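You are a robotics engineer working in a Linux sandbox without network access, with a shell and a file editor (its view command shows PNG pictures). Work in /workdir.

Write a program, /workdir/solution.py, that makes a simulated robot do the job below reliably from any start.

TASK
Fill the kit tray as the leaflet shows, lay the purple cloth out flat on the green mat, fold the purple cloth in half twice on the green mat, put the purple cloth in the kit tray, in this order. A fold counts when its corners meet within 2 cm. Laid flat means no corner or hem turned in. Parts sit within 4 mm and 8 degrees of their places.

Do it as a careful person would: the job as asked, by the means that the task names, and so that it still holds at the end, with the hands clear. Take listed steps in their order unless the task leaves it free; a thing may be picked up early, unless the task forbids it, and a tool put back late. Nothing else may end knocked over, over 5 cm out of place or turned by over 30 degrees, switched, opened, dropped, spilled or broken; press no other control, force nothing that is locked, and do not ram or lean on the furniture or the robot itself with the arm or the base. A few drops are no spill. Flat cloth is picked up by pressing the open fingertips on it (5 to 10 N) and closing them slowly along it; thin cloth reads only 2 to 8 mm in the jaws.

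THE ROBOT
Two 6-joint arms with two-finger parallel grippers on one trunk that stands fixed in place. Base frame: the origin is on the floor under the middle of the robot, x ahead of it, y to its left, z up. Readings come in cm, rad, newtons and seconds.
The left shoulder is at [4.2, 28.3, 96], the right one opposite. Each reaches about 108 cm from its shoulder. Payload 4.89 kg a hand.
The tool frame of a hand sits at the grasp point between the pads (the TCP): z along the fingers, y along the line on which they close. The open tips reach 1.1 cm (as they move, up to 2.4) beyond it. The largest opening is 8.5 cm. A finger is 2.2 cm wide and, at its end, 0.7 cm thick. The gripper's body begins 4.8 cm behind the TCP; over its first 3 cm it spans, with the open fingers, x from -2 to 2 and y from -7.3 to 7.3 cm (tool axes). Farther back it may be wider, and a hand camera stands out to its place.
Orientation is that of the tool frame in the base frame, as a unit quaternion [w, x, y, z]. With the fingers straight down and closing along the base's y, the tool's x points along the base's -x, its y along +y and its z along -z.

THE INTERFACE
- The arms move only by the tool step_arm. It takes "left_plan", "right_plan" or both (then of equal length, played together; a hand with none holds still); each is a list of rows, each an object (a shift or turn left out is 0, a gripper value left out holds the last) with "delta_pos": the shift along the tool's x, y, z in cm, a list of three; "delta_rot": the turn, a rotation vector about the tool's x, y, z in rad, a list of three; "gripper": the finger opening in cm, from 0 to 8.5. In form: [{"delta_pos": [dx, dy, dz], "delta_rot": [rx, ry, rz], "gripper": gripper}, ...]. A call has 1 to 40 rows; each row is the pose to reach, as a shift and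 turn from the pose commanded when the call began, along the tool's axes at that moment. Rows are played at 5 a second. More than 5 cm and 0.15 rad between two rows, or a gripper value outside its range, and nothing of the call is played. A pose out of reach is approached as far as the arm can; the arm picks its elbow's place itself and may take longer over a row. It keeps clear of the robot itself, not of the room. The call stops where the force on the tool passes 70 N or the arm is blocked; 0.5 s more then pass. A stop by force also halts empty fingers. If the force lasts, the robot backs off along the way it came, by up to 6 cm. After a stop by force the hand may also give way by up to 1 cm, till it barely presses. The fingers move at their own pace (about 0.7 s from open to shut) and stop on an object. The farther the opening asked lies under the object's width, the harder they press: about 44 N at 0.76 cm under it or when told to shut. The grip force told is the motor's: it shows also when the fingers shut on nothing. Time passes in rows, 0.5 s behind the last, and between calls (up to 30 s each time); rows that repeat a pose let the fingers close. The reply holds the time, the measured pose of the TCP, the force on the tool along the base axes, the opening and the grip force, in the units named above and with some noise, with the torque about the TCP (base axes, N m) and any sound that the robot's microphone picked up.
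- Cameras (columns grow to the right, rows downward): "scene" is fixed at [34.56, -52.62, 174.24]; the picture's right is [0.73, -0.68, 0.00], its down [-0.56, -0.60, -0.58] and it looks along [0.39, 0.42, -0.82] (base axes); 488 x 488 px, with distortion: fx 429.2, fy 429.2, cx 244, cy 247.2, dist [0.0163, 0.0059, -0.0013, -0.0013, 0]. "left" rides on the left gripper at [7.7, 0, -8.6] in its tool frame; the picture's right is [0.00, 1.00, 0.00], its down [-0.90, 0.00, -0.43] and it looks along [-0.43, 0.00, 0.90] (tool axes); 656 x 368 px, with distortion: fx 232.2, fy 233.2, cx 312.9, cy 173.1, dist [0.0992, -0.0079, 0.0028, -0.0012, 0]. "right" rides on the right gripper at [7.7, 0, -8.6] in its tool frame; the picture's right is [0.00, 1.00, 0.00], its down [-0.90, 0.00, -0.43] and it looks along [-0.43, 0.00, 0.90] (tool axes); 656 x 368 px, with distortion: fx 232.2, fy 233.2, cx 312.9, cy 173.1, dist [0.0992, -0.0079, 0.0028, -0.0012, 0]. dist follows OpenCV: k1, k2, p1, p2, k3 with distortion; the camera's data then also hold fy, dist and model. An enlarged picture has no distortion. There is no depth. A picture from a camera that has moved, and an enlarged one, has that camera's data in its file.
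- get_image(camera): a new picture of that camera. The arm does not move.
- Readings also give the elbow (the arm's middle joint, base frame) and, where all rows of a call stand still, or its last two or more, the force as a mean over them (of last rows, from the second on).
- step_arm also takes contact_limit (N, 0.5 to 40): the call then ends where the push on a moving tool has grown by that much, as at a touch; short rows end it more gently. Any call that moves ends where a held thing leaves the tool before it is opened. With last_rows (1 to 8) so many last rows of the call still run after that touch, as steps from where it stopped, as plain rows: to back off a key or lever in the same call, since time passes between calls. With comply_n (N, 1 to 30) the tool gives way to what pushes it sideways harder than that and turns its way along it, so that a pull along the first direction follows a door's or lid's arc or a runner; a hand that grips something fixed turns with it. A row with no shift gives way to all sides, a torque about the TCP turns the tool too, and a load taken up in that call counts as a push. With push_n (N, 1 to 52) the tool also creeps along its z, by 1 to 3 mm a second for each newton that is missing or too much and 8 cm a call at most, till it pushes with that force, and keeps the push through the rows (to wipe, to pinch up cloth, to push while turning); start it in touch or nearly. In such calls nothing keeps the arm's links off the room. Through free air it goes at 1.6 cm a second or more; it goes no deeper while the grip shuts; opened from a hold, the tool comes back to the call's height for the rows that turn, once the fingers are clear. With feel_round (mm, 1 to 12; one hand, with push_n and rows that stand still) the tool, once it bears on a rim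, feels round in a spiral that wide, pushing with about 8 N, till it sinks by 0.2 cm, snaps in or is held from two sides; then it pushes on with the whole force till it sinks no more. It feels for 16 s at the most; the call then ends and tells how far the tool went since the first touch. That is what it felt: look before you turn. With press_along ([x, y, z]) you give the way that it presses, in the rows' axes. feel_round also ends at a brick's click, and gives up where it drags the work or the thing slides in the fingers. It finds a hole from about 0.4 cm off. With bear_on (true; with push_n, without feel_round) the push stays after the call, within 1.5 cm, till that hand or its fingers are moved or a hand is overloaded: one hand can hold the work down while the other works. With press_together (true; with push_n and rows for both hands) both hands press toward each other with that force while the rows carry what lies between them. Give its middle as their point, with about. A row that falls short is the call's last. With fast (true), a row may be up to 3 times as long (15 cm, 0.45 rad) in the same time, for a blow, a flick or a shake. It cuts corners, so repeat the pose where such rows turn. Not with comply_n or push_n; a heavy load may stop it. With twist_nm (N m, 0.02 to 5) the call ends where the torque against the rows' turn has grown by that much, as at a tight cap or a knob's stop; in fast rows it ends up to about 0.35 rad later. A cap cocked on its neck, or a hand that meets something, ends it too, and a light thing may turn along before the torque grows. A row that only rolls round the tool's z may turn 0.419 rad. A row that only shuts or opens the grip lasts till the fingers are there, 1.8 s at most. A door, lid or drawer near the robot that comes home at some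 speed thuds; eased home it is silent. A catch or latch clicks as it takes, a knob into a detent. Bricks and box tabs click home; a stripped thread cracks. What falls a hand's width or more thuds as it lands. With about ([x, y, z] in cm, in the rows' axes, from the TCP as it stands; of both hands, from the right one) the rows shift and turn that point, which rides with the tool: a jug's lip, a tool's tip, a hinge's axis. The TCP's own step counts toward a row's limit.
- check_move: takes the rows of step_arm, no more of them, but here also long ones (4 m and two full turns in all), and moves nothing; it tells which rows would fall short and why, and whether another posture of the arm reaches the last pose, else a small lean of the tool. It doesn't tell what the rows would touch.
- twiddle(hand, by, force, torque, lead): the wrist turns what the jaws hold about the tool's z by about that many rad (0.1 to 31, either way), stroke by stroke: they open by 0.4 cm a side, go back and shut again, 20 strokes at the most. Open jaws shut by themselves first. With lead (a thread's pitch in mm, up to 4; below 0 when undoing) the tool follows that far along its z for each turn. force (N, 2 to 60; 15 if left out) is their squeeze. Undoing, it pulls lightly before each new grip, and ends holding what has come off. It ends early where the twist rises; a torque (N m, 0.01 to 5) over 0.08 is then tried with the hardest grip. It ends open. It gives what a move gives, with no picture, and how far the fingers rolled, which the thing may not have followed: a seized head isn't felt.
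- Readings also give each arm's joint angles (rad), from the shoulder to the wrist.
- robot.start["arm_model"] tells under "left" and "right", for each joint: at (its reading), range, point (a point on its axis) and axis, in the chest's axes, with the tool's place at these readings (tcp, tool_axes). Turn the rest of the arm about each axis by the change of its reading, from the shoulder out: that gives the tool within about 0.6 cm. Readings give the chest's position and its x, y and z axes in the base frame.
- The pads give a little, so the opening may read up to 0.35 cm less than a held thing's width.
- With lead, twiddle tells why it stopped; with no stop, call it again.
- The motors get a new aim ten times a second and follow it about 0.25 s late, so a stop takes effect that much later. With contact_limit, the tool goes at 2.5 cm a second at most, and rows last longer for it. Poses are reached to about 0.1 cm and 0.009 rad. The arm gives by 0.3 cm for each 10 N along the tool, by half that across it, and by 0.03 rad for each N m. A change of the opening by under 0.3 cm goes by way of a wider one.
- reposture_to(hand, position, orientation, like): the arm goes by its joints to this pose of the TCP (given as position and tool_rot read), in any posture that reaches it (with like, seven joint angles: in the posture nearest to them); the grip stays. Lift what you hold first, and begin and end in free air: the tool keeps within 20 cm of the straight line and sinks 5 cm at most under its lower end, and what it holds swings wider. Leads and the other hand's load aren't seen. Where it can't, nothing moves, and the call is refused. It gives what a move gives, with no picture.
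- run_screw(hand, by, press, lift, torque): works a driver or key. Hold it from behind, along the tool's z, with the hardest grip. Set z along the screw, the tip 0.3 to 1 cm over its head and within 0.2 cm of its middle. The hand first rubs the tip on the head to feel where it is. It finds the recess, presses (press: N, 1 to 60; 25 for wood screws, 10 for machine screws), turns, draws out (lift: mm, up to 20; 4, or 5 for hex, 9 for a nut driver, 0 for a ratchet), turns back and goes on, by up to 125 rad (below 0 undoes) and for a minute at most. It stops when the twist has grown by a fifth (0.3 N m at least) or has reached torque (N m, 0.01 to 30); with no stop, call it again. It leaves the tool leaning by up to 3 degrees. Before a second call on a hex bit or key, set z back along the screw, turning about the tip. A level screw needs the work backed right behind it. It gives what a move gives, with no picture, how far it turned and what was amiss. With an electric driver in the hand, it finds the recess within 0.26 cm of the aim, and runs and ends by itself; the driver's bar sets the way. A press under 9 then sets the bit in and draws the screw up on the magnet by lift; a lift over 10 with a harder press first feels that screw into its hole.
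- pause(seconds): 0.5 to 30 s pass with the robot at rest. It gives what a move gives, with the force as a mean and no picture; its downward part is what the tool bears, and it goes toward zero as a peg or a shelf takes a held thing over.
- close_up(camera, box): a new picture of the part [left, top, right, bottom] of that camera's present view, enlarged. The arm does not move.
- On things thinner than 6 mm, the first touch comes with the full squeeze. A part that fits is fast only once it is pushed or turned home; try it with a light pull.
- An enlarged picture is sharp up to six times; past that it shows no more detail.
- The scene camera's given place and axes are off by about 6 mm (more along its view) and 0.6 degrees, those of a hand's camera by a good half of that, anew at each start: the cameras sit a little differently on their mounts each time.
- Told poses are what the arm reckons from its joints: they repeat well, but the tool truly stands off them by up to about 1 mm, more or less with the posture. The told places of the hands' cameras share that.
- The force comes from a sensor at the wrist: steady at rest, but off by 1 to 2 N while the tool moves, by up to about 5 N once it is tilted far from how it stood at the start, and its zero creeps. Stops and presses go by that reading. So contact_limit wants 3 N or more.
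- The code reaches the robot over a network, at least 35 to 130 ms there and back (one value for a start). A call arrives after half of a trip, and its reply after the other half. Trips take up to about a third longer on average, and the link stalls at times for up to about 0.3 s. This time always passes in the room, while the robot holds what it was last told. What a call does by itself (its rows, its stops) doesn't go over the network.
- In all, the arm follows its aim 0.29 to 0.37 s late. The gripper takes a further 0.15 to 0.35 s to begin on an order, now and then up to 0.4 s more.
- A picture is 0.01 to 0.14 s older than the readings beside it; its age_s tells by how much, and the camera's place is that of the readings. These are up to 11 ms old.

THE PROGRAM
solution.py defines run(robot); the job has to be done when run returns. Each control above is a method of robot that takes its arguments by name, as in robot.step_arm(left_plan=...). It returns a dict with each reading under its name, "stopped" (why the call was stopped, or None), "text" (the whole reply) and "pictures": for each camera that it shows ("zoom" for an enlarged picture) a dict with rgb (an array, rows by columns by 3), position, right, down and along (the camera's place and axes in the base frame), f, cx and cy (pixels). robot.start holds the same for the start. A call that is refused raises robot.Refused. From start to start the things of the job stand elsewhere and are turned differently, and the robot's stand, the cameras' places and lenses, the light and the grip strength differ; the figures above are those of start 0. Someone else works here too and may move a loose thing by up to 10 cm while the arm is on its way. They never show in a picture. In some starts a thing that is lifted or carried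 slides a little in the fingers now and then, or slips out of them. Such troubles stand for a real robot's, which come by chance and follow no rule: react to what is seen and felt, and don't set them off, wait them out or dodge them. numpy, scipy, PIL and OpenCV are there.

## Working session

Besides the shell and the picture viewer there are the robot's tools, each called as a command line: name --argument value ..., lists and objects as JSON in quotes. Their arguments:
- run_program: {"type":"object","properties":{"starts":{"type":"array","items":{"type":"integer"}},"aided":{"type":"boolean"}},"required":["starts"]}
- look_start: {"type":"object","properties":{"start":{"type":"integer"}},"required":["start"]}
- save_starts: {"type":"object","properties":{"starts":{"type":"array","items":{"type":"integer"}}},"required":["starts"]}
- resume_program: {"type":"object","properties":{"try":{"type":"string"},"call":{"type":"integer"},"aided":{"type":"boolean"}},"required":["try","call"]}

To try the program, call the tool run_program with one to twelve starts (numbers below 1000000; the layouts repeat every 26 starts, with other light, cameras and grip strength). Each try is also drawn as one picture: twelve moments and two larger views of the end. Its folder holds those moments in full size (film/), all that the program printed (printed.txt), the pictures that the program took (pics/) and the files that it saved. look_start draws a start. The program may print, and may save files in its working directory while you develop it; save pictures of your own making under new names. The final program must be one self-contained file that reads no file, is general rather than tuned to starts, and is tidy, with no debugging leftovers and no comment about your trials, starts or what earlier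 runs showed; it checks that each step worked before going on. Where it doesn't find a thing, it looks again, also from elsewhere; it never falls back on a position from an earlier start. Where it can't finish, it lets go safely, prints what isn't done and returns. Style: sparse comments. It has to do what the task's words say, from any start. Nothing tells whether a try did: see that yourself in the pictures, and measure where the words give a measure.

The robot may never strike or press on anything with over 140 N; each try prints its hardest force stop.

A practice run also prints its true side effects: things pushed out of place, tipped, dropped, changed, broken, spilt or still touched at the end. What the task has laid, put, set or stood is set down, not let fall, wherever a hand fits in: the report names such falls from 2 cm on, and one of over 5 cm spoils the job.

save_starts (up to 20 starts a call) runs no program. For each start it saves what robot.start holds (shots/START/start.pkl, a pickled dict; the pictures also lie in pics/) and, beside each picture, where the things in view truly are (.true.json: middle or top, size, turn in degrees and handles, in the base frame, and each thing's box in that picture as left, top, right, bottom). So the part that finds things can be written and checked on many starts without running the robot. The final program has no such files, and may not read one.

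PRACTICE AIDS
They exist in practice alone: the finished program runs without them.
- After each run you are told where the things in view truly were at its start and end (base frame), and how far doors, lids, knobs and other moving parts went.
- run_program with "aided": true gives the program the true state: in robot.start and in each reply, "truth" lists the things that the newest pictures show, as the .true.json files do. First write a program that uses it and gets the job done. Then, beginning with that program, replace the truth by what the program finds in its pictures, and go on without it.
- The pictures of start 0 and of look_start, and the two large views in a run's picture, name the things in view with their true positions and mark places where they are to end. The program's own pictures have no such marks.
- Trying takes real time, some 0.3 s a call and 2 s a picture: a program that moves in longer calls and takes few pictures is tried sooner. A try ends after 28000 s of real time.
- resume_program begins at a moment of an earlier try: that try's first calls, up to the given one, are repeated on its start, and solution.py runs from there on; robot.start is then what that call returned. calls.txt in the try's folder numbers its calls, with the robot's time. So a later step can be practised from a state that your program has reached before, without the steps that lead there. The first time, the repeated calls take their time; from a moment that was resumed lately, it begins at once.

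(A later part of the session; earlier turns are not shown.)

run_program --starts '[24,1,2,3,4,5,7,8]' --aided true

```text
start 24: the program ran to its end; ended at 2023 s after 917 calls; force stops 0; side effects: none; picture: runs/037_start24/film.png
truly, at the start (base frame, cm): kit tray middle [84.5, -14.5, 75.7], turned -90.0 degrees; foam block middle [93.0, -30.8, 76.1], turned 175.0 degrees; blue spray bottle middle [88.7, -38.5, 78.8], turned -26.0 degrees; green refill bottle middle [70.3, -30.9, 78.1], turned -7.0 degrees; yellow swab tube middle [84.6, -49.3, 77.6], turned 95.0 degrees; red lens brush middle [100.6, -43.7, 77.9], turned 56.0 degrees; purple cloth middle [83.6, 47.4, 76.2], its own corners [[74.9, 52.6, 75.6], [81.7, 45.3, 74.3], [79.3, 42.7, 76.0], [86.1, 58.2, 74.1]], 24% lying open; green mat top [86.5, 16.5, 74.2], turned -90.0 degrees; kit tray top [81.5, -14.5, 74.3], turned -90.0 degrees
truly, at the end (base frame, cm): kit tray middle [82.8, -32.8, 75.7], turned -90.0 degrees; foam block middle [93.6, -32.7, 76.5], turned -90.0 degrees; blue spray bottle middle [93.6, -25.1, 80.8], turned 61.0 degrees; green refill bottle middle [93.5, -30.6, 80.1], turned 73.0 degrees; yellow swab tube middle [93.6, -35.7, 79.6], turned -172.0 degrees; red lens brush middle [93.6, -40.6, 79.9], turned 147.0 degrees; purple cloth middle [81.2, 32.6, 75.8], its own corners [[88.9, 21.0, 75.1], [86.2, 18.9, 74.3], [85.5, 39.9, 74.1], [85.9, 44.2, 74.1]], 31% lying open; green mat top [86.5, 16.5, 74.2], turned -90.0 degrees; kit tray top [79.8, -32.8, 74.3], turned -90.0 degrees
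stuck the purple cloth is not folded and in the tray

start 1: the program ran to its end; ended at 1677 s after 842 calls; force stops 0; side effects: none; picture: runs/037_start1/film.png
truly, at the start (base frame, cm): kit tray middle [84.0, -22.9, 75.9], turned 103.0 degrees; foam block middle [75.9, -53.7, 76.1], turned -15.0 degrees; blue spray bottle middle [70.4, -43.9, 78.8], turned 166.0 degrees; green refill bottle middle [101.5, -51.1, 78.1], turned -144.0 degrees; yellow swab tube middle [84.5, -68.3, 77.6], turned 148.0 degrees; red lens brush middle [84.6, -73.8, 77.9], turned 101.0 degrees; purple cloth middle [80.1, 20.7, 76.0], its own corners [[74.2, 27.6, 74.7], [78.9, 19.8, 74.1], [74.9, 18.1, 74.6], [88.0, 29.6, 74.1]], 24% lying open; green mat top [81.5, -3.5, 74.2], turned -90.0 degrees; kit tray top [87.0, -22.3, 74.5], turned 103.0 degrees
truly, at the end (base frame, cm): kit tray middle [80.2, -49.3, 75.7], turned 103.0 degrees; foam block middle [69.6, -51.7, 76.5], turned 103.0 degrees; blue spray bottle middle [71.2, -59.0, 80.8], turned 91.0 degrees; green refill bottle middle [70.1, -53.8, 80.1], turned 142.0 degrees; yellow swab tube middle [68.9, -48.8, 79.6], turned -90.0 degrees; red lens brush middle [67.9, -44.1, 79.9], turned -109.0 degrees; purple cloth middle [85.1, -3.6, 74.6], its own corners [[98.8, 9.9, 74.4], [72.4, 2.1, 74.3], [70.4, -14.8, 74.3], [97.4, -15.3, 75.9]], 75% lying open; green mat top [81.5, -3.5, 74.2], turned -90.0 degrees; kit tray top [83.2, -48.6, 74.3], turned 103.0 degrees; leaflet middle [119.4, -21.6, 87.3], turned -94.0 degrees
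stuck the purple cloth is not folded and in the tray

start 2: the program ran to its end; ended at 1746 s after 824 calls; force stops 0; side effects: none; picture: runs/037_start2/film.png
truly, at the start (base frame, cm): kit tray middle [82.8, -11.1, 75.9], turned 114.0 degrees; foam block middle [89.3, -39.9, 76.1], turned -180.0 degrees; blue spray bottle middle [64.7, -46.7, 78.8], turned -10.0 degrees; green refill bottle middle [84.7, -47.3, 78.1], turned 45.0 degrees; yellow swab tube middle [72.6, -38.9, 77.6], turned 111.0 degrees; red lens brush middle [71.8, -51.4, 77.9], turned 143.0 degrees; purple cloth middle [85.3, 40.8, 76.1], its own corners [[79.4, 48.3, 74.1], [83.7, 41.5, 74.1], [80.3, 36.9, 74.1], [96.7, 46.6, 74.1]], 28% lying open; green mat top [81.5, 11.5, 74.2], turned -90.0 degrees; kit tray top [85.5, -9.9, 74.5], turned 114.0 degrees
truly, at the end (base frame, cm): kit tray middle [81.1, -37.4, 75.7], turned 113.0 degrees; foam block middle [71.2, -41.6, 76.5], turned 113.0 degrees; blue spray bottle middle [74.3, -48.6, 80.8], turned -72.0 degrees; green refill bottle middle [72.1, -43.6, 80.1], turned -15.0 degrees; yellow swab tube middle [69.9, -38.8, 79.6], turned 35.0 degrees; red lens brush middle [68.1, -34.4, 79.9], turned -98.0 degrees; purple cloth middle [67.1, 11.5, 72.5], its own corners [[61.5, -3.1, 64.6], [61.1, 25.6, 64.0], [80.1, 26.5, 74.4], [79.0, -0.8, 74.4]], 65% lying open; green mat top [81.5, 11.5, 74.2], turned -90.0 degrees; kit tray top [83.9, -36.3, 74.3], turned 113.0 degrees; leaflet middle [115.1, -5.5, 87.3], turned -96.0 degrees
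stuck the purple cloth is not folded and in the tray

start 3: the program ran to its end; ended at 1786 s after 845 calls; force stops 0; side effects: none; picture: runs/037_start3/film.png
truly, at the start (base frame, cm): kit tray middle [78.3, -19.9, 75.9], turned -176.0 degrees; foam block middle [84.4, -50.6, 76.1], turned -13.0 degrees; blue spray bottle middle [83.4, -61.6, 78.8], turned 119.0 degrees; green refill bottle middle [66.2, -38.6, 78.1], turned -152.0 degrees; yellow swab tube middle [65.3, -49.9, 77.6], turned -24.0 degrees; red lens brush middle [65.7, -54.3, 77.9], turned 0.0 degrees; purple cloth middle [85.3, 29.1, 76.4], its own corners [[80.3, 36.4, 74.8], [83.4, 28.4, 74.1], [78.7, 25.6, 74.1], [93.6, 36.1, 74.1]], 22% lying open; green mat top [81.5, 1.5, 74.2], turned -90.0 degrees; kit tray top [78.1, -16.9, 74.5], turned -176.0 degrees
truly, at the end (base frame, cm): kit tray middle [75.5, -45.0, 75.7], turned -176.0 degrees; foam block middle [76.0, -55.9, 76.5], turned -176.0 degrees; blue spray bottle middle [83.6, -55.5, 80.8], turned 137.0 degrees; green refill bottle middle [78.2, -55.8, 80.1], turned -151.0 degrees; yellow swab tube middle [73.0, -56.1, 79.6], turned -13.0 degrees; red lens brush middle [68.2, -56.4, 79.9], turned 58.0 degrees; purple cloth middle [92.5, -1.6, 75.0], its own corners [[93.4, 17.3, 74.3], [84.2, 0.3, 75.1], [96.4, -22.2, 74.2], [79.3, -0.2, 74.3]], 41% lying open; green mat top [81.5, 1.5, 74.2], turned -90.0 degrees; kit tray top [75.3, -42.0, 74.3], turned -176.0 degrees; leaflet middle [119.4, -14.5, 87.3], turned -96.0 degrees
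stuck the purple cloth is not folded and in the tray

start 4: the program ran to its end; ended at 1956 s after 911 calls; force stops 0; side effects: none; picture: runs/037_start4/film.png
truly, at the start (base frame, cm): kit tray middle [80.1, -14.8, 75.9], turned 177.0 degrees; foam block middle [77.0, -37.9, 76.1], turned 173.0 degrees; blue spray bottle middle [95.4, -39.1, 78.8], turned -38.0 degrees; green refill bottle middle [81.2, -46.7, 78.1], turned -132.0 degrees; yellow swab tube middle [90.1, -48.1, 77.6], turned -105.0 degrees; red lens brush middle [77.9, -61.6, 77.9], turned -10.0 degrees; purple cloth middle [83.8, 37.0, 76.1], its own corners [[77.3, 44.8, 74.9], [81.2, 37.3, 74.2], [80.7, 23.9, 74.4], [93.5, 45.4, 74.1]], 33% lying open; green mat top [81.5, 6.5, 74.2], turned -90.0 degrees; kit tray top [80.2, -11.8, 74.5], turned 177.0 degrees
truly, at the end (base frame, cm): kit tray middle [75.4, -40.0, 75.7], turned 177.0 degrees; foam block middle [74.8, -51.0, 76.5], turned 177.0 degrees; blue spray bottle middle [82.3, -51.2, 80.8], turned -42.0 degrees; green refill bottle middle [77.0, -51.0, 80.1], turned -6.0 degrees; yellow swab tube middle [71.8, -50.7, 79.6], turned -103.0 degrees; red lens brush middle [67.0, -50.6, 79.9], turned 4.0 degrees; purple cloth middle [69.9, 8.0, 75.7], its own corners [[73.4, -8.8, 74.3], [68.2, 16.1, 76.5], [77.0, 16.4, 74.9], [64.7, 11.0, 76.5]], 23% lying open; green mat top [81.5, 6.5, 74.2], turned -90.0 degrees; kit tray top [75.5, -37.0, 74.3], turned 177.0 degrees; leaflet middle [113.5, -10.3, 87.3], turned -84.0 degrees
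stuck the purple cloth is not folded and in the tray

start 5: the program ran to its end; ended at 686 s after 328 calls; force stops 0; side effects: none; picture: runs/037_start5/film.png
truly, at the start (base frame, cm): kit tray middle [81.2, -8.5, 75.9], turned 110.0 degrees; foam block middle [86.5, -37.7, 76.1], turned 3.0 degrees; blue spray bottle middle [92.5, -46.3, 78.8], turned 159.0 degrees; green refill bottle middle [77.7, -29.2, 78.1], turned 95.0 degrees; yellow swab tube middle [81.2, -50.4, 77.6], turned 124.0 degrees; red lens brush middle [72.6, -40.9, 77.9], turned 169.0 degrees; purple cloth middle [80.6, 42.7, 76.3], its own corners [[73.4, 48.2, 75.6], [75.3, 42.5, 74.1], [74.2, 38.2, 74.4], [89.7, 49.6, 74.1]], 23% lying open; green mat top [81.5, 11.5, 74.2], turned -90.0 degrees; kit tray top [84.0, -7.4, 74.5], turned 110.0 degrees
truly, at the end (base frame, cm): kit tray middle [81.3, -8.9, 75.9], turned 110.0 degrees; foam block middle [71.1, -12.5, 76.6], turned 110.0 degrees; blue spray bottle middle [73.7, -19.7, 80.9], turned 93.0 degrees; green refill bottle middle [71.9, -14.7, 80.3], turned -165.0 degrees; yellow swab tube middle [70.1, -9.7, 79.8], turned -121.0 degrees; red lens brush middle [68.4, -5.3, 80.2], turned -82.0 degrees; purple cloth middle [84.2, -9.0, 75.4], its own corners [[88.1, -2.2, 76.1], [88.7, -0.8, 74.8], [89.4, -1.4, 74.9], [88.0, 0.2, 76.9]], 26% lying open; green mat top [81.5, 11.5, 74.2], turned -90.0 degrees; kit tray top [84.1, -7.9, 74.5], turned 110.0 degrees
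done 685.7

start 7: the program ran to its end; ended at 1787 s after 849 calls; force stops 0; side effects: none; picture: runs/037_start7/film.png
truly, at the start (base frame, cm): kit tray middle [84.6, -15.1, 75.8], turned 99.0 degrees; foam block middle [85.0, -50.7, 76.1], turned -173.0 degrees; blue spray bottle middle [85.1, -41.9, 78.8], turned -165.0 degrees; green refill bottle middle [99.0, -45.8, 78.1], turned -97.0 degrees; yellow swab tube middle [68.6, -37.4, 77.6], turned 116.0 degrees; red lens brush middle [74.1, -33.8, 77.9], turned 97.0 degrees; purple cloth middle [89.3, 40.3, 76.0], its own corners [[79.8, 43.7, 75.5], [86.9, 40.0, 74.1], [91.4, 32.9, 76.5], [90.5, 51.9, 74.1]], 31% lying open; green mat top [81.5, 11.5, 74.2], turned -90.0 degrees; kit tray top [87.5, -14.6, 74.5], turned 99.0 degrees
truly, at the end (base frame, cm): kit tray middle [79.6, -35.0, 75.7], turned 99.0 degrees; foam block middle [68.9, -36.6, 76.5], turned 100.0 degrees; blue spray bottle middle [70.1, -44.0, 80.8], turned -70.0 degrees; green refill bottle middle [69.3, -38.8, 80.1], turned 5.0 degrees; yellow swab tube middle [68.4, -33.7, 79.6], turned -150.0 degrees; red lens brush middle [67.6, -28.9, 79.9], turned -172.0 degrees; purple cloth middle [88.1, 10.9, 74.9], its own corners [[96.7, 1.3, 74.3], [84.0, 3.8, 74.3], [70.2, 18.3, 76.0], [98.2, 24.6, 75.4]], 54% lying open; green mat top [81.5, 11.5, 74.2], turned -90.0 degrees; kit tray top [82.6, -34.5, 74.3], turned 99.0 degrees; leaflet middle [115.8, -22.7, 87.3], turned -91.0 degrees
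stuck the purple cloth is not folded and in the tray

start 8: the program ran to its end; ended at 1818 s after 866 calls; force stops 0; side effects: none; picture: runs/037_start8/film.png
truly, at the start (base frame, cm): kit tray middle [92.2, -25.0, 75.9], turned 104.0 degrees; foam block middle [88.5, -46.5, 76.1], turned 8.0 degrees; blue spray bottle middle [71.2, -57.0, 78.8], turned 175.0 degrees; green refill bottle middle [86.1, -57.2, 78.1], turned -169.0 degrees; yellow swab tube middle [91.9, -56.3, 77.6], turned 34.0 degrees; red lens brush middle [79.8, -65.7, 77.9], turned 72.0 degrees; purple cloth middle [85.7, 20.5, 76.2], its own corners [[79.9, 28.3, 74.5], [84.4, 20.1, 74.1], [81.9, 18.2, 78.8], [92.7, 29.0, 74.1]], 25% lying open; green mat top [86.5, -3.5, 74.2], turned -90.0 degrees; kit tray top [95.1, -24.3, 74.5], turned 104.0 degrees
truly, at the end (base frame, cm): kit tray middle [85.0, -49.4, 75.7], turned 104.0 degrees; foam block middle [74.5, -51.9, 76.5], turned 104.0 degrees; blue spray bottle middle [76.3, -59.3, 80.8], turned 113.0 degrees; green refill bottle middle [75.0, -54.0, 80.1], turned 126.0 degrees; yellow swab tube middle [73.8, -49.1, 79.6], turned -32.0 degrees; red lens brush middle [72.6, -44.4, 79.9], turned -166.0 degrees; purple cloth middle [73.7, -1.7, 75.1], its own corners [[79.8, 14.1, 74.7], [81.5, -13.2, 74.3], [68.2, -14.8, 76.7], [71.9, 3.1, 76.5]], 44% lying open; green mat top [86.5, -3.5, 74.2], turned -90.0 degrees; kit tray top [87.9, -48.6, 74.3], turned 104.0 degrees
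stuck the purple cloth is not folded and in the tray
```

```bash
cd /workdir && for s in 5 2; do echo == $s; grep -n -v -E "scan|locate|close look|grip |gripped|held|hole|lowered|confirm|   pair" runs/037_start$s/log.txt | cut -c1-260 | head -70; done
```

```text
== 5
1:[   94|   61] survey [81.51 11.4  73.96] -0.001 61.00719602216924 0.27 1548 
55:[  454|  211] felt [-0.01 -0.09 -0.25]  | r p[70.0, -9.6, 81.7] F[0.3, -0.8, 8.7] o2.48 g40.9
69:[  546|  251] wall [-10.7  -2.    4. ] 20 1 
71:[  606|  273] wall moved  | r p[86.4, -46.3, 78.0] F[-0.4, 1.7, 0.2] o0.33 g36.6
74:[  626|  282] look [[73.4, 48.2, 75.6], [75.3, 42.5, 74.1], [74.2, 38.2, 74.4], [89.7, 49.6, 74.1]] 0.23 80.0 area 193 off 3.12 sides [6.17, 15.17, 27.77, 33.26] 
75:[  727|  300] pinched [[83.0, 0.0]]  | l p[80.8, 35.0, 78.4] F[-0.6, 0.3, 0.0] o0.23 g40.5
76:[  800|  315] look [[80.0, 14.9, 74.3], [80.7, 21.2, 75.6], [73.8, 42.2, 75.6], [87.3, 21.0, 74.3]] 0.31 77.4 area 262 off 3.25 sides [1.03, 63.2, 15.4, 59.79] 
79:[  872|  336] pinched [[-42.0, 0.0], [37.0, 14.0]]  | l p[76.4, 40.9, 78.2] F[-0.4, 0.1, -0.1] o0.23 g41.0 | r p[77.0, 24.2, 78.7] F[-0.1, 0.7, -0.2] o0.4 g28.5
80:[  909|  343] carry | STOP row 9 (right hand): touch | l p[71.5, 23.0, 108.4] F[-0.3, -2.8, 0.1] o0.26 g40.9 | r p[71.4, 0.0, 108.7] F[-0.4, 3.3, 0.1] o0.4 g28.6
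81:[  909|  343] taut 22.2 [[72.9, -0.5, 92.5], [74.1, -1.4, 105.1], [69.7, 24.6, 108.1], [75.8, 3.0, 93.8]] | STOP row 9 (right hand): touch
82:[  962|  352] laid -1 False  | l p[68.9, 22.4, 79.5] F[0.4, -1.1, 0.1] o0.23 g41.2 | r p[69.1, 0.1, 79.4] F[-0.6, 2.0, 0.4] o0.4 g28.5
83:[  986|  361] look [[69.7, -3.6, 74.6], [72.8, -1.1, 74.3], [70.9, 24.8, 74.7], [72.7, 2.4, 74.3]] 0.2 78.6 area 165 off 2.09 sides [31.32, 9.47, 22.8, 6.84] 
88:[ 1079|  377] pinched [[-32.0, 0.0]]  | l p[70.4, 0.4, 79.3] F[-0.1, 0.0, 0.0] o0.23 g40.9
89:[ 1148|  393] look [[78.0, 24.2, 77.8], [82.8, 37.4, 76.2], [74.7, 20.7, 75.1], [86.1, 26.8, 77.3]] 0.22 78.0 area 197 off 1.84 sides [9.32, 18.51, 15.7, 14.78] 
92:[ 1225|  413] pinched [[-76.0, 0.0], [-94.0, 17.0]]  | l p[85.0, 28.6, 78.6] F[-0.3, 0.7, 0.0] o0.17 g40.6 | r p[76.7, 23.5, 78.4] F[0.0, 0.4, -0.5] o0.23 g40.7
93:[ 1278|  420] carry | STOP row 15 (right hand): touch | l p[71.4, 22.5, 108.5] F[0.2, -2.3, 0.1] o0.17 g40.3 | r p[71.6, 0.3, 108.6] F[-0.6, 2.5, -0.1] o0.23 g41.0
94:[ 1278|  420] taut 21.4 [[62.6, 13.4, 89.2], [76.1, 3.9, 86.2], [73.7, -2.5, 107.4], [74.5, 21.5, 107.0]] | STOP row 15 (right hand): touch
95:[ 1314|  426] laid 1 False  | l p[95.3, 22.3, 79.6] F[-0.3, 0.3, 0.0] o0.17 g40.9 | r p[95.2, 0.3, 79.7] F[-0.7, 0.3, -0.5] o0.23 g40.9
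96:[ 1336|  437] look [[72.9, 14.8, 74.5], [73.9, -4.6, 75.1], [99.3, -3.7, 74.3], [98.5, 23.9, 75.8]] 0.74 77.2 area 636 off 1.95 sides [27.29, 23.73, 25.78, 23.54] 
103:[ 1400|  454] pinched [[-79.0, 15.0], [-39.0, 0.0]]  | l p[97.0, 21.8, 78.6] F[-0.7, 0.1, -0.1] o0.2 g41.3 | r p[74.0, 17.0, 78.4] F[0.3, 0.4, -0.6] o0.26 g26.4
104:[ 1428|  460] carry | STOP row 3 (right hand): touch | l p[71.6, 23.3, 108.5] F[-0.7, -3.3, 0.2] o0.2 g40.4 | r p[71.4, -0.6, 108.4] F[0.0, 3.5, 0.0] o0.23 g25.2
105:[ 1428|  460] taut 23.1 [[72.1, -1.7, 105.2], [68.5, -4.0, 82.6], [72.7, 24.5, 81.6], [69.2, 24.4, 106.2]] | STOP row 3 (right hand): touch
106:[ 1455|  465] laid -1 True  | l p[65.9, 23.0, 79.5] F[-0.2, -0.5, 0.3] o0.2 g40.5 | r p[66.1, -0.4, 79.5] F[0.0, 1.8, 0.2] o0.23 g25.0
107:[ 1473|  474] look [[67.3, -2.5, 74.5], [87.7, -4.8, 75.1], [90.0, 24.0, 74.3], [61.6, 25.2, 74.4]] 0.87 76.3 area 753 off 0.72 sides [29.13, 24.16, 28.59, 28.14] 
114:[ 1540|  494] pinched [[42.0, 0.0], [-52.0, 0.0]]  | l p[87.6, 22.1, 78.3] F[-0.3, -2.4, 0.1] o0.23 g19.8 | r p[86.4, -2.5, 78.4] F[-0.6, 3.1, -0.5] o0.23 g40.5
115:[ 1562|  498] carry | STOP row 3 (right hand): touch | l p[71.6, 23.7, 108.6] F[-0.1, -2.0, 0.7] o0.23 g19.3 | r p[71.4, -0.9, 108.5] F[-0.6, 3.0, 0.0] o0.23 g40.7
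116:[ 1562|  498] taut 23.8 [[70.3, -2.9, 81.3], [72.1, -3.1, 107.0], [73.5, 25.6, 106.2], [72.2, 25.4, 81.4]] | STOP row 3 (right hand): touch
117:[ 1588|  503] laid 1 True  | l p[78.2, 23.5, 79.6] F[-0.1, 0.6, 0.8] o0.23 g19.3 | r p[78.0, -0.6, 79.5] F[-0.5, 0.9, 0.0] o0.23 g40.8
118:[ 1610|  513] look [[58.9, -2.3, 65.3], [80.2, -3.3, 74.7], [81.5, 25.1, 74.3], [61.4, 25.8, 66.0]] 0.69 75.1 area 578 off 0.45 sides [29.24, 19.5, 28.53, 20.61] 
119:[ 1639|  524] slid  | l p[89.8, 11.3, 75.5] F[-2.9, 0.4, 7.5] o8.09 g2.8
120:[ 1652|  530] look [[65.9, -3.2, 74.8], [94.7, -3.4, 74.6], [95.2, 25.8, 74.3], [65.8, 25.6, 74.5]] 0.98 75.1 area 852 off 0.34 sides [29.34, 29.19, 29.26, 29.12] 
121:[ 1741|  556] pinched [[-90.0, 0.0], [90.0, 0.0]]  | l p[80.1, 23.5, 78.4] F[-0.1, 0.4, 0.5] o0.23 g41.0 | r p[80.0, -1.3, 78.4] F[-0.6, 0.7, -0.3] o0.2 g41.1
122:[ 1767|  559] carry | STOP row 4 (right hand): touch | l p[80.0, 24.1, 94.5] F[0.0, -1.8, -0.1] o0.23 g40.7 | r p[80.1, -1.7, 94.5] F[-0.4, 2.7, -0.3] o0.2 g40.6
123:[ 1767|  559] hanging 0.55 [[79.2, -3.1, 79.1], [80.2, -3.3, 79.0], [80.7, 26.0, 78.9], [80.5, 25.8, 79.1]] | STOP row 4 (right hand): touch | l p[80.0, 24.1, 94.5] F[0.0, -1.8, -0.1] o0.23 g40.7 | r p[80.1, -1.7, 94.5] F[-0.4, 2.7, -0.3] o0.2 g40.6
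124:[ 1799|  564] laid double  | l p[66.4, 24.0, 78.0] F[-0.7, 0.4, 0.4] o0.23 g40.6 | r p[66.4, -1.2, 78.1] F[-0.2, 0.5, -0.1] o0.2 g40.7
125:[ 1821|  577] look [[79.0, -3.1, 74.6], [79.5, -3.0, 75.0], [79.3, 26.3, 74.3], [78.9, 26.4, 74.4]] 0.49 75.6 area 433 off 0.23 sides [14.46, 29.86, 14.57, 29.72] 
126:[ 1959|  598] pinched [[0.0, 0.0], [0.0, 40.0]]  | l p[77.4, 11.0, 78.5] F[-0.4, 1.4, 0.5] o0.56 g29.6 | r p[66.8, 10.9, 78.4] F[-0.2, 0.8, -1.3] o0.26 g41.2
127:[ 2008|  601] carry | STOP row 3 (left hand): touch | l p[77.8, 11.0, 94.6] F[-2.1, -5.7, 1.2] o0.53 g28.1 | r p[66.6, 10.8, 94.6] F[1.2, 0.7, -1.0] o0.26 g40.7
128:[ 2008|  601] hanging -0.59 [[78.1, 11.3, 78.6], [77.8, 10.7, 78.8], [78.7, 11.3, 78.9], [78.2, 11.4, 78.4]] | STOP row 3 (left hand): touch | l p[77.8, 11.0, 94.6] F[-2.1, -5.7, 1.2] o0.53 g28.1 | r p[66.6, 10.8, 94.6] F[1.2, 0.7, -1.0] o0.26 g40.7
129:[ 2089|  607] laid double  | l p[79.0, -0.1, 77.8] F[0.4, 0.9, 2.6] o0.53 g27.5 | r p[68.2, -0.0, 77.7] F[0.0, 1.8, 0.6] o0.26 g40.3
130:[ 2117|  617] look [[80.0, 12.8, 74.4], [79.8, 12.4, 74.3], [80.8, 13.4, 74.4], [80.3, 13.6, 74.6]] 0.26 76.6 area 225 off 0.99 sides [15.26, 14.88, 14.86, 15.19] 
131:[ 2188|  635] pinched [[4.0, 0.0]]  | r p[74.2, -0.3, 78.5] F[-0.6, 0.8, -0.7] o0.36 g17.4
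132:[ 2206|  638] hanging [[80.3, 0.4, 90.0], [80.4, -1.2, 89.6], [81.5, 0.5, 92.2], [80.2, 0.7, 89.6]]  | r p[73.9, -0.2, 105.5] F[-0.7, 0.5, -0.7] o0.36 g16.9
133:[ 2250|  646] stowed 19 -71  | r p[86.0, -42.5, 77.9] F[-0.8, 0.5, 0.1] o0.36 g16.7
136:[ 2270|  651] in tray [[87.9, -30.4, 75.9], [88.4, -29.1, 74.5], [89.2, -29.7, 74.7], [87.7, -28.0, 76.6]] 0.25 77.3 area 223 off 0.55 sides [15.11, 15.36, 14.34, 15.14] 
139:[ 2273|  653] wall [10.7 -2.   4. ] 19 4 
141:[ 2325|  678] wall moved  | r p[79.6, 1.8, 78.2] F[-0.6, 0.0, -1.9] o0.26 g36.7
== 2
1:[   94|   61] survey [81.57 11.51 74.02] -0.0 61.067922321418905 0.11 1559 
57:[  457|  207] felt [-0.08  0.05 -0.08]  | r p[71.6, -12.6, 81.8] F[0.5, -1.9, 8.1] o2.48 g22.0
71:[  548|  245] wall [-10.7  -2.    4. ] 23 1 
73:[  608|  267] wall moved  | r p[87.2, -46.4, 78.1] F[0.7, 1.4, 1.0] o0.32 g17.9
76:[  627|  276] look [[79.4, 48.3, 74.1], [83.7, 41.5, 74.1], [80.3, 36.9, 74.1], [96.7, 46.6, 74.1]] 0.28 80.3 area 249 off 3.38 sides [27.52, 23.5, 18.94, 0.78] 
77:[  743|  292] pinched [[2.0, 0.0]]  | l p[81.1, 45.0, 79.1] F[-0.8, -0.8, -0.3] o0.41 g5.1
78:[  793|  307] look [[74.2, 35.4, 74.1], [77.4, 25.0, 74.6], [73.0, 16.3, 74.3], [87.9, 23.7, 74.3]] 0.27 78.2 area 227 off 2.31 sides [24.25, 15.57, 17.18, 9.05] 
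84:[  847|  323] pinched [[5.0, 0.0], [49.0, 3.0]]  | l p[77.2, 35.8, 78.6] F[-0.6, -0.8, 0.1] o0.65 g17.8 | r p[75.0, 19.0, 78.4] F[0.9, -0.2, 0.0] o0.24 g21.9
85:[  881|  330] carry | STOP row 14 (left hand): touch | l p[71.6, 25.3, 108.6] F[-0.2, -3.7, 0.1] o0.68 g18.7 | r p[71.5, -2.1, 108.6] F[1.5, 2.9, 1.2] o0.24 g21.9
86:[  881|  330] taut 26.6 [[68.6, 25.0, 105.3], [71.8, 17.9, 95.2], [71.8, -4.1, 107.0], [76.9, 12.4, 89.4]] | STOP row 14 (left hand): touch
87:[  917|  336] laid -1 True  | l p[66.0, 25.0, 79.6] F[-0.3, -1.1, 0.4] o0.59 g17.2 | r p[66.1, -1.8, 79.6] F[1.1, 0.4, 0.8] o0.24 g22.2
88:[  937|  345] look [[65.1, 27.2, 74.3], [74.0, 16.2, 74.3], [64.6, -5.2, 75.4], [84.8, 11.3, 74.4]] 0.42 78.3 area 354 off 1.66 sides [19.61, 15.86, 27.37, 29.99] 
93:[ 1042|  373] look [[66.0, 27.0, 74.5], [74.0, 16.2, 74.3], [63.6, -5.1, 74.4], [84.8, 9.6, 74.3]] 0.45 77.9 area 385 off 2.06 sides [77.32, 44.72, 29.06, 29.0] 
97:[ 1118|  394] pinched [[-14.0, 0.0], [-115.0, 0.0]]  | l p[82.0, 10.3, 78.5] F[-0.8, -0.9, -0.3] o0.24 g17.5 | r p[64.8, -2.5, 78.6] F[1.6, 0.1, 1.1] o0.24 g21.4
98:[ 1141|  398] carry | STOP row 4 (left hand): touch | l p[71.7, 22.5, 108.6] F[-0.5, -3.0, -0.1] o0.24 g16.7 | r p[71.7, 0.4, 108.5] F[1.0, 2.3, 0.2] o0.24 g21.2
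99:[ 1141|  398] taut 21.4 [[69.0, 22.8, 82.3], [73.4, 2.9, 85.3], [73.0, -2.2, 106.0], [73.8, 23.4, 107.7]] | STOP row 4 (left hand): touch
100:[ 1177|  404] laid 1 False  | l p[95.0, 22.4, 79.5] F[-0.5, -1.0, 0.1] o0.24 g17.0 | r p[94.8, 0.7, 79.6] F[2.1, 1.1, 0.4] o0.24 g21.5
101:[ 1194|  414] look [[69.7, 25.6, 74.6], [74.4, -2.5, 75.8], [98.4, -0.5, 74.3], [97.4, 24.4, 76.2]] 0.78 77.7 area 683 off 1.97 sides [27.59, 29.27, 27.29, 20.81] 
108:[ 1266|  436] pinched [[12.0, 3.0], [-63.0, 23.0]]  | l p[96.3, 23.8, 78.4] F[-0.2, -1.2, -0.4] o0.15 g7.6 | r p[71.7, 23.7, 78.6] F[1.0, 1.5, 0.2] o0.27 g13.8
109:[ 1298|  443] carry | STOP row 6 (right hand): touch | l p[71.6, 25.0, 108.6] F[0.0, -3.2, -0.6] o0.15 g7.5 | r p[71.4, -1.8, 108.7] F[1.1, 2.3, 0.6] o0.27 g14.1
110:[ 1298|  443] taut 26.0 [[70.2, -2.4, 105.4], [75.4, -1.2, 82.2], [72.2, 25.9, 81.9], [71.7, 24.6, 107.2]] | STOP row 6 (right hand): touch
111:[ 1326|  448] laid -1 True  | l p[66.3, 24.6, 79.6] F[-0.1, -1.6, 0.1] o0.15 g7.2 | r p[66.0, -1.6, 79.5] F[1.1, 1.8, 1.7] o0.27 g13.1
112:[ 1350|  459] look [[66.5, -4.0, 74.6], [89.4, -1.7, 75.8], [88.7, 25.7, 74.3], [63.8, 23.3, 74.3]] 0.86 76.8 area 752 off 0.89 sides [25.6, 29.62, 26.54, 28.23] 
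119:[ 1409|  477] pinched [[53.0, 0.0], [-38.0, 7.0]]  | l p[86.8, 23.5, 78.4] F[-0.1, -0.2, -0.1] o0.24 g21.5 | r p[88.2, -0.7, 78.6] F[0.6, -0.8, 1.1] o0.0 g17.6
120:[ 1495|  498] pinched [[-38.0, 7.0]]  | r p[87.7, -0.3, 78.5] F[0.4, -0.1, 0.6] o0.2 g12.0
121:[ 1516|  503] carry | STOP row 4 (right hand): touch | l p[71.5, 23.7, 108.6] F[-0.2, -2.3, -0.3] o0.24 g21.6 | r p[71.6, -0.8, 108.6] F[0.8, 1.3, 1.2] o0.2 g11.1
122:[ 1516|  503] taut 23.7 [[75.4, -3.5, 84.8], [73.3, -1.6, 104.1], [73.1, 25.4, 108.0], [71.8, 21.6, 82.6]] | STOP row 4 (right hand): touch
123:[ 1540|  508] laid 1 True  | l p[78.1, 23.6, 79.5] F[-0.6, -0.9, -0.3] o0.24 g22.3 | r p[78.1, -0.4, 79.6] F[0.3, -0.1, 0.8] o0.2 g10.9
124:[ 1560|  517] look [[61.7, -4.7, 67.2], [81.2, -0.6, 75.6], [81.0, 24.9, 75.0], [62.7, 23.2, 66.5]] 0.64 77.4 area 534 off 2.03 sides [16.29, 29.67, 20.29, 27.69] 
125:[ 1594|  527] slid  | l p[89.8, 11.5, 75.6] F[-3.2, -0.4, 7.1] o8.16 g2.8
126:[ 1606|  533] look [[67.2, -5.6, 74.3], [93.0, -1.4, 75.8], [94.2, 24.2, 74.6], [65.4, 23.9, 74.3]] 0.89 76.6 area 779 off 1.01 sides [28.15, 29.75, 26.78, 27.51] 
133:[ 1684|  555] pinched [[-42.0, 0.0], [51.0, 0.0]]  | l p[67.6, 21.9, 78.5] F[-0.1, -0.1, -0.4] o0.0 g17.5 | r p[69.2, -3.2, 78.6] F[1.4, -0.2, 0.7] o0.24 g22.4
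134:[ 1753|  570] pinched [[-42.0, 0.0]]  | l p[68.0, 21.5, 78.6] F[0.2, -1.8, -0.2] o0.27 g2.2
135:[ 1772|  574] carry | STOP row 4 (left hand): touch | l p[71.5, 23.9, 108.6] F[-0.1, -3.0, -0.2] o0.2 g21.3 | r p[71.4, -0.9, 108.5] F[0.2, 2.4, 0.1] o0.24 g21.6
136:[ 1772|  574] taut 24.0 [[69.8, -2.5, 107.3], [74.0, -0.5, 82.0], [72.6, 27.3, 82.9], [70.0, 25.8, 103.8]] | STOP row 4 (left hand): touch
137:[ 1800|  579] laid -1 True  | l p[66.1, 23.8, 79.6] F[0.4, -1.1, -0.3] o0.2 g22.3 | r p[66.2, -0.6, 79.6] F[0.9, 0.7, 1.2] o0.24 g22.3
138:[ 1818|  588] look [[64.1, -2.5, 75.2], [89.2, -0.1, 75.8], [88.2, 27.8, 74.3], [65.9, 25.7, 74.3]] 0.75 77.5 area 652 off 1.91 sides [24.43, 25.96, 25.4, 26.2] 
145:[ 1882|  606] pinched [[73.0, 0.0], [-42.0, 14.0]]  | l p[87.6, 25.0, 78.4] F[-0.1, -3.4, 0.1] o0.27 g22.1 | r p[88.1, 1.1, 78.6] F[1.0, 1.9, 0.7] o0.2 g14.7
146:[ 1904|  610] carry | STOP row 4 (right hand): touch | l p[71.5, 23.6, 108.5] F[-0.3, -2.3, -0.6] o0.27 g22.3 | r p[71.5, -0.6, 108.6] F[0.6, 2.0, 0.7] o0.2 g14.3
147:[ 1904|  610] taut 23.4 [[73.2, -1.5, 82.7], [72.6, -1.6, 105.7], [72.1, 25.5, 105.9], [68.3, 25.6, 84.7]] | STOP row 4 (right hand): touch
148:[ 1929|  615] laid 1 True  | l p[78.1, 23.4, 79.6] F[-0.4, -1.4, -0.2] o0.24 g22.1 | r p[78.2, -0.3, 79.6] F[0.7, 1.3, 0.5] o0.2 g14.8
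149:[ 1951|  625] look [[60.3, -2.2, 65.3], [79.2, -1.1, 75.4], [81.1, 24.5, 75.2], [62.1, 26.2, 65.9]] 0.62 76.7 area 509 off 1.89 sides [29.85, 18.01, 26.56, 17.8] 
150:[ 1995|  636] slid  | l p[89.9, 11.5, 75.5] F[-3.1, -0.2, 7.9] o8.25 g3.2
151:[ 2008|  642] look [[67.7, -4.6, 75.0], [95.0, -1.3, 75.6], [94.6, 24.5, 75.5], [65.7, 24.2, 74.3]] 0.9 76.0 area 781 off 2.02 sides [26.93, 29.45, 27.56, 28.06] 
158:[ 2086|  663] pinched [[-39.0, 0.0], [50.0, 0.0]]  | l p[68.0, 22.3, 78.4] F[-0.1, -0.6, -0.4] o0.0 g2.7 | r p[69.6, -2.5, 78.5] F[0.6, -0.7, 0.5] o0.24 g9.0
159:[ 2158|  679] pinched [[-39.0, 0.0]]  | l p[68.5, 21.8, 78.4] F[0.3, -4.5, -0.4] o0.27 g8.5
160:[ 2178|  684] carry | STOP row 3 (left hand): touch | l p[71.5, 23.7, 108.7] F[0.2, -2.7, 0.0] o0.24 g8.1 | r p[71.6, -0.4, 108.6] F[0.4, 2.4, 1.1] o0.24 g9.4
161:[ 2178|  684] taut 23.3 [[69.6, -2.2, 107.3], [73.0, 0.0, 82.0], [71.4, 27.3, 84.0], [69.4, 26.5, 106.2]] | STOP row 3 (left hand): touch
162:[ 2206|  689] laid -1 True  | l p[66.2, 23.4, 79.5] F[0.4, -1.4, 0.2] o0.24 g7.9 | r p[66.3, -0.3, 79.5] F[1.5, 0.7, 0.9] o0.24 g9.6
163:[ 2224|  698] look [[64.0, -2.9, 74.8], [87.0, 0.6, 75.1], [89.4, 28.3, 74.8], [62.5, 25.8, 74.1]] 0.86 76.9 area 748 off 1.91 sides [28.21, 27.91, 27.29, 26.8] 
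171:[ 2324|  734] look [[64.0, -2.9, 74.8], [89.1, 1.0, 75.2], [89.5, 28.3, 74.9], [60.9, 25.9, 74.1]] 0.87 76.5 area 757 off 1.45 sides [27.82, 28.67, 28.03, 26.04] 
172:[ 2358|  746] pinched [[41.0, 0.0]]  | l p[87.8, 26.4, 78.4] F[-0.4, -0.4, -0.9] o0.27 g15.7
173:[ 2412|  762] look [[79.6, 2.0, 75.0], [75.2, 19.7, 74.4], [81.0, 40.4, 74.1], [70.3, 20.0, 74.3]] 0.42 77.9 area 359 off 3.49 sides [22.29, 16.0, 18.8, 47.99] 
179:[ 2494|  783] pinched [[18.0, 0.0], [83.0, 0.0]]  | l p[71.0, 18.9, 78.5] F[-0.2, -0.8, -0.7] o0.2 g8.7 | r p[80.3, 4.8, 78.4] F[0.7, -0.5, -0.1] o0.24 g21.8
180:[ 2520|  788] carry | STOP row 9 (left hand): touch | l p[71.6, 22.8, 108.6] F[-0.1, -3.5, 0.0] o0.2 g15.3 | r p[71.4, 0.2, 108.7] F[0.8, 3.0, -0.1] o0.24 g21.5
181:[ 2520|  788] taut 21.9 [[69.4, -2.0, 107.8], [76.4, 3.6, 84.2], [67.8, 23.8, 84.9], [72.2, 23.2, 101.9]] | STOP row 9 (left hand): touch
182:[ 2553|  796] laid -1 False  | l p[69.0, 22.5, 79.6] F[-0.1, -1.7, -0.4] o0.15 g21.7 | r p[69.1, 0.3, 79.5] F[-0.3, 1.2, 1.1] o0.24 g21.8
183:[ 2568|  805] look [[68.0, -1.8, 75.9], [80.1, 4.3, 76.8], [79.5, 23.6, 74.3], [67.1, 23.6, 75.4]] 0.43 77.7 area 376 off 1.4 sides [14.06, 27.62, 17.25, 22.32] 
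190:[ 2625|  820] pinched [[62.0, 0.0], [-29.0, 0.0]]  | l p[76.9, 23.5, 78.5] F[0.9, -7.6, -0.3] o0.32 g22.1 | r p[79.1, 5.6, 78.6] F[-0.1, 7.3, -0.5] o0.24 g21.8
191:[ 2649|  824] carry | STOP row 3 (right hand): touch | l p[71.6, 20.3, 108.6] F[-0.1, -3.3, -0.2] o0.32 g22.1 | r p[71.5, 2.5, 108.5] F[0.9, 2.9, 0.2] o0.24 g21.5
192:[ 2649|  824] taut 17.0 [[73.4, -0.7, 82.9], [71.4, 2.6, 106.8], [71.7, 20.3, 104.5], [72.8, 20.7, 83.4]] | STOP row 3 (right hand): touch
193:[ 2678|  830] laid 1 False  | l p[95.2, 20.4, 79.6] F[0.3, -1.9, -0.3] o0.32 g21.6 | r p[95.4, 2.2, 79.9] F[1.4, 1.9, -0.1] o0.24 g21.6
194:[ 2693|  840] look [[71.4, -3.2, 74.9], [97.9, 2.9, 76.1], [99.3, 19.7, 74.3], [70.2, 17.8, 75.0]] 0.74 77.5 area 638 off 2.63 sides [25.31, 24.92, 29.72, 21.16] 
201:[ 2755|  858] pinched [[-30.0, 21.0], [-122.0, 0.0]]  | l p[97.6, 3.0, 78.7] F[-1.6, -1.2, -0.1] o0.27 g21.7 | r p[73.1, -0.8, 78.5] F[2.1, -0.2, -0.2] o0.24 g14.0
202:[ 2794|  863] carry | STOP row 4 (left hand): touch | l p[71.6, 24.4, 108.6] F[-0.1, -0.7, -0.1] o0.24 g21.7 | r p[71.6, -1.7, 108.6] F[0.6, 0.2, 0.5] o0.24 g12.9
203:[ 2794|  863] taut 25.3 [[73.9, -3.4, 105.8], [71.1, 23.9, 107.4], [72.1, 25.4, 82.8], [71.2, -1.8, 82.5]] | STOP row 4 (left hand): touch
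204:[ 2820|  868] laid 1 True  | l p[78.2, 24.0, 79.6] F[-0.4, -0.8, -0.1] o0.24 g21.3 | r p[78.1, -1.1, 79.6] F[1.2, 0.1, 0.1] o0.24 g13.6
205:[ 2838|  878] look [[81.0, -2.8, 74.7], [77.9, 23.9, 76.5], [61.2, 27.1, 66.7], [62.0, -1.5, 65.7]] 0.63 76.5 area 530 off 0.86 sides [19.37, 29.09, 18.46, 26.92] 
206:[ 2868|  888] slid  | l p[89.7, 11.4, 75.6] F[-3.5, -0.3, 8.4] o8.19 g3.2
207:[ 2878|  894] look [[95.0, -3.4, 74.5], [93.7, 24.6, 76.4], [69.4, 28.9, 74.6], [65.5, 0.3, 74.3]] 0.93 76.4 area 808 off 0.45 sides [29.38, 29.93, 28.94, 25.83] 
```

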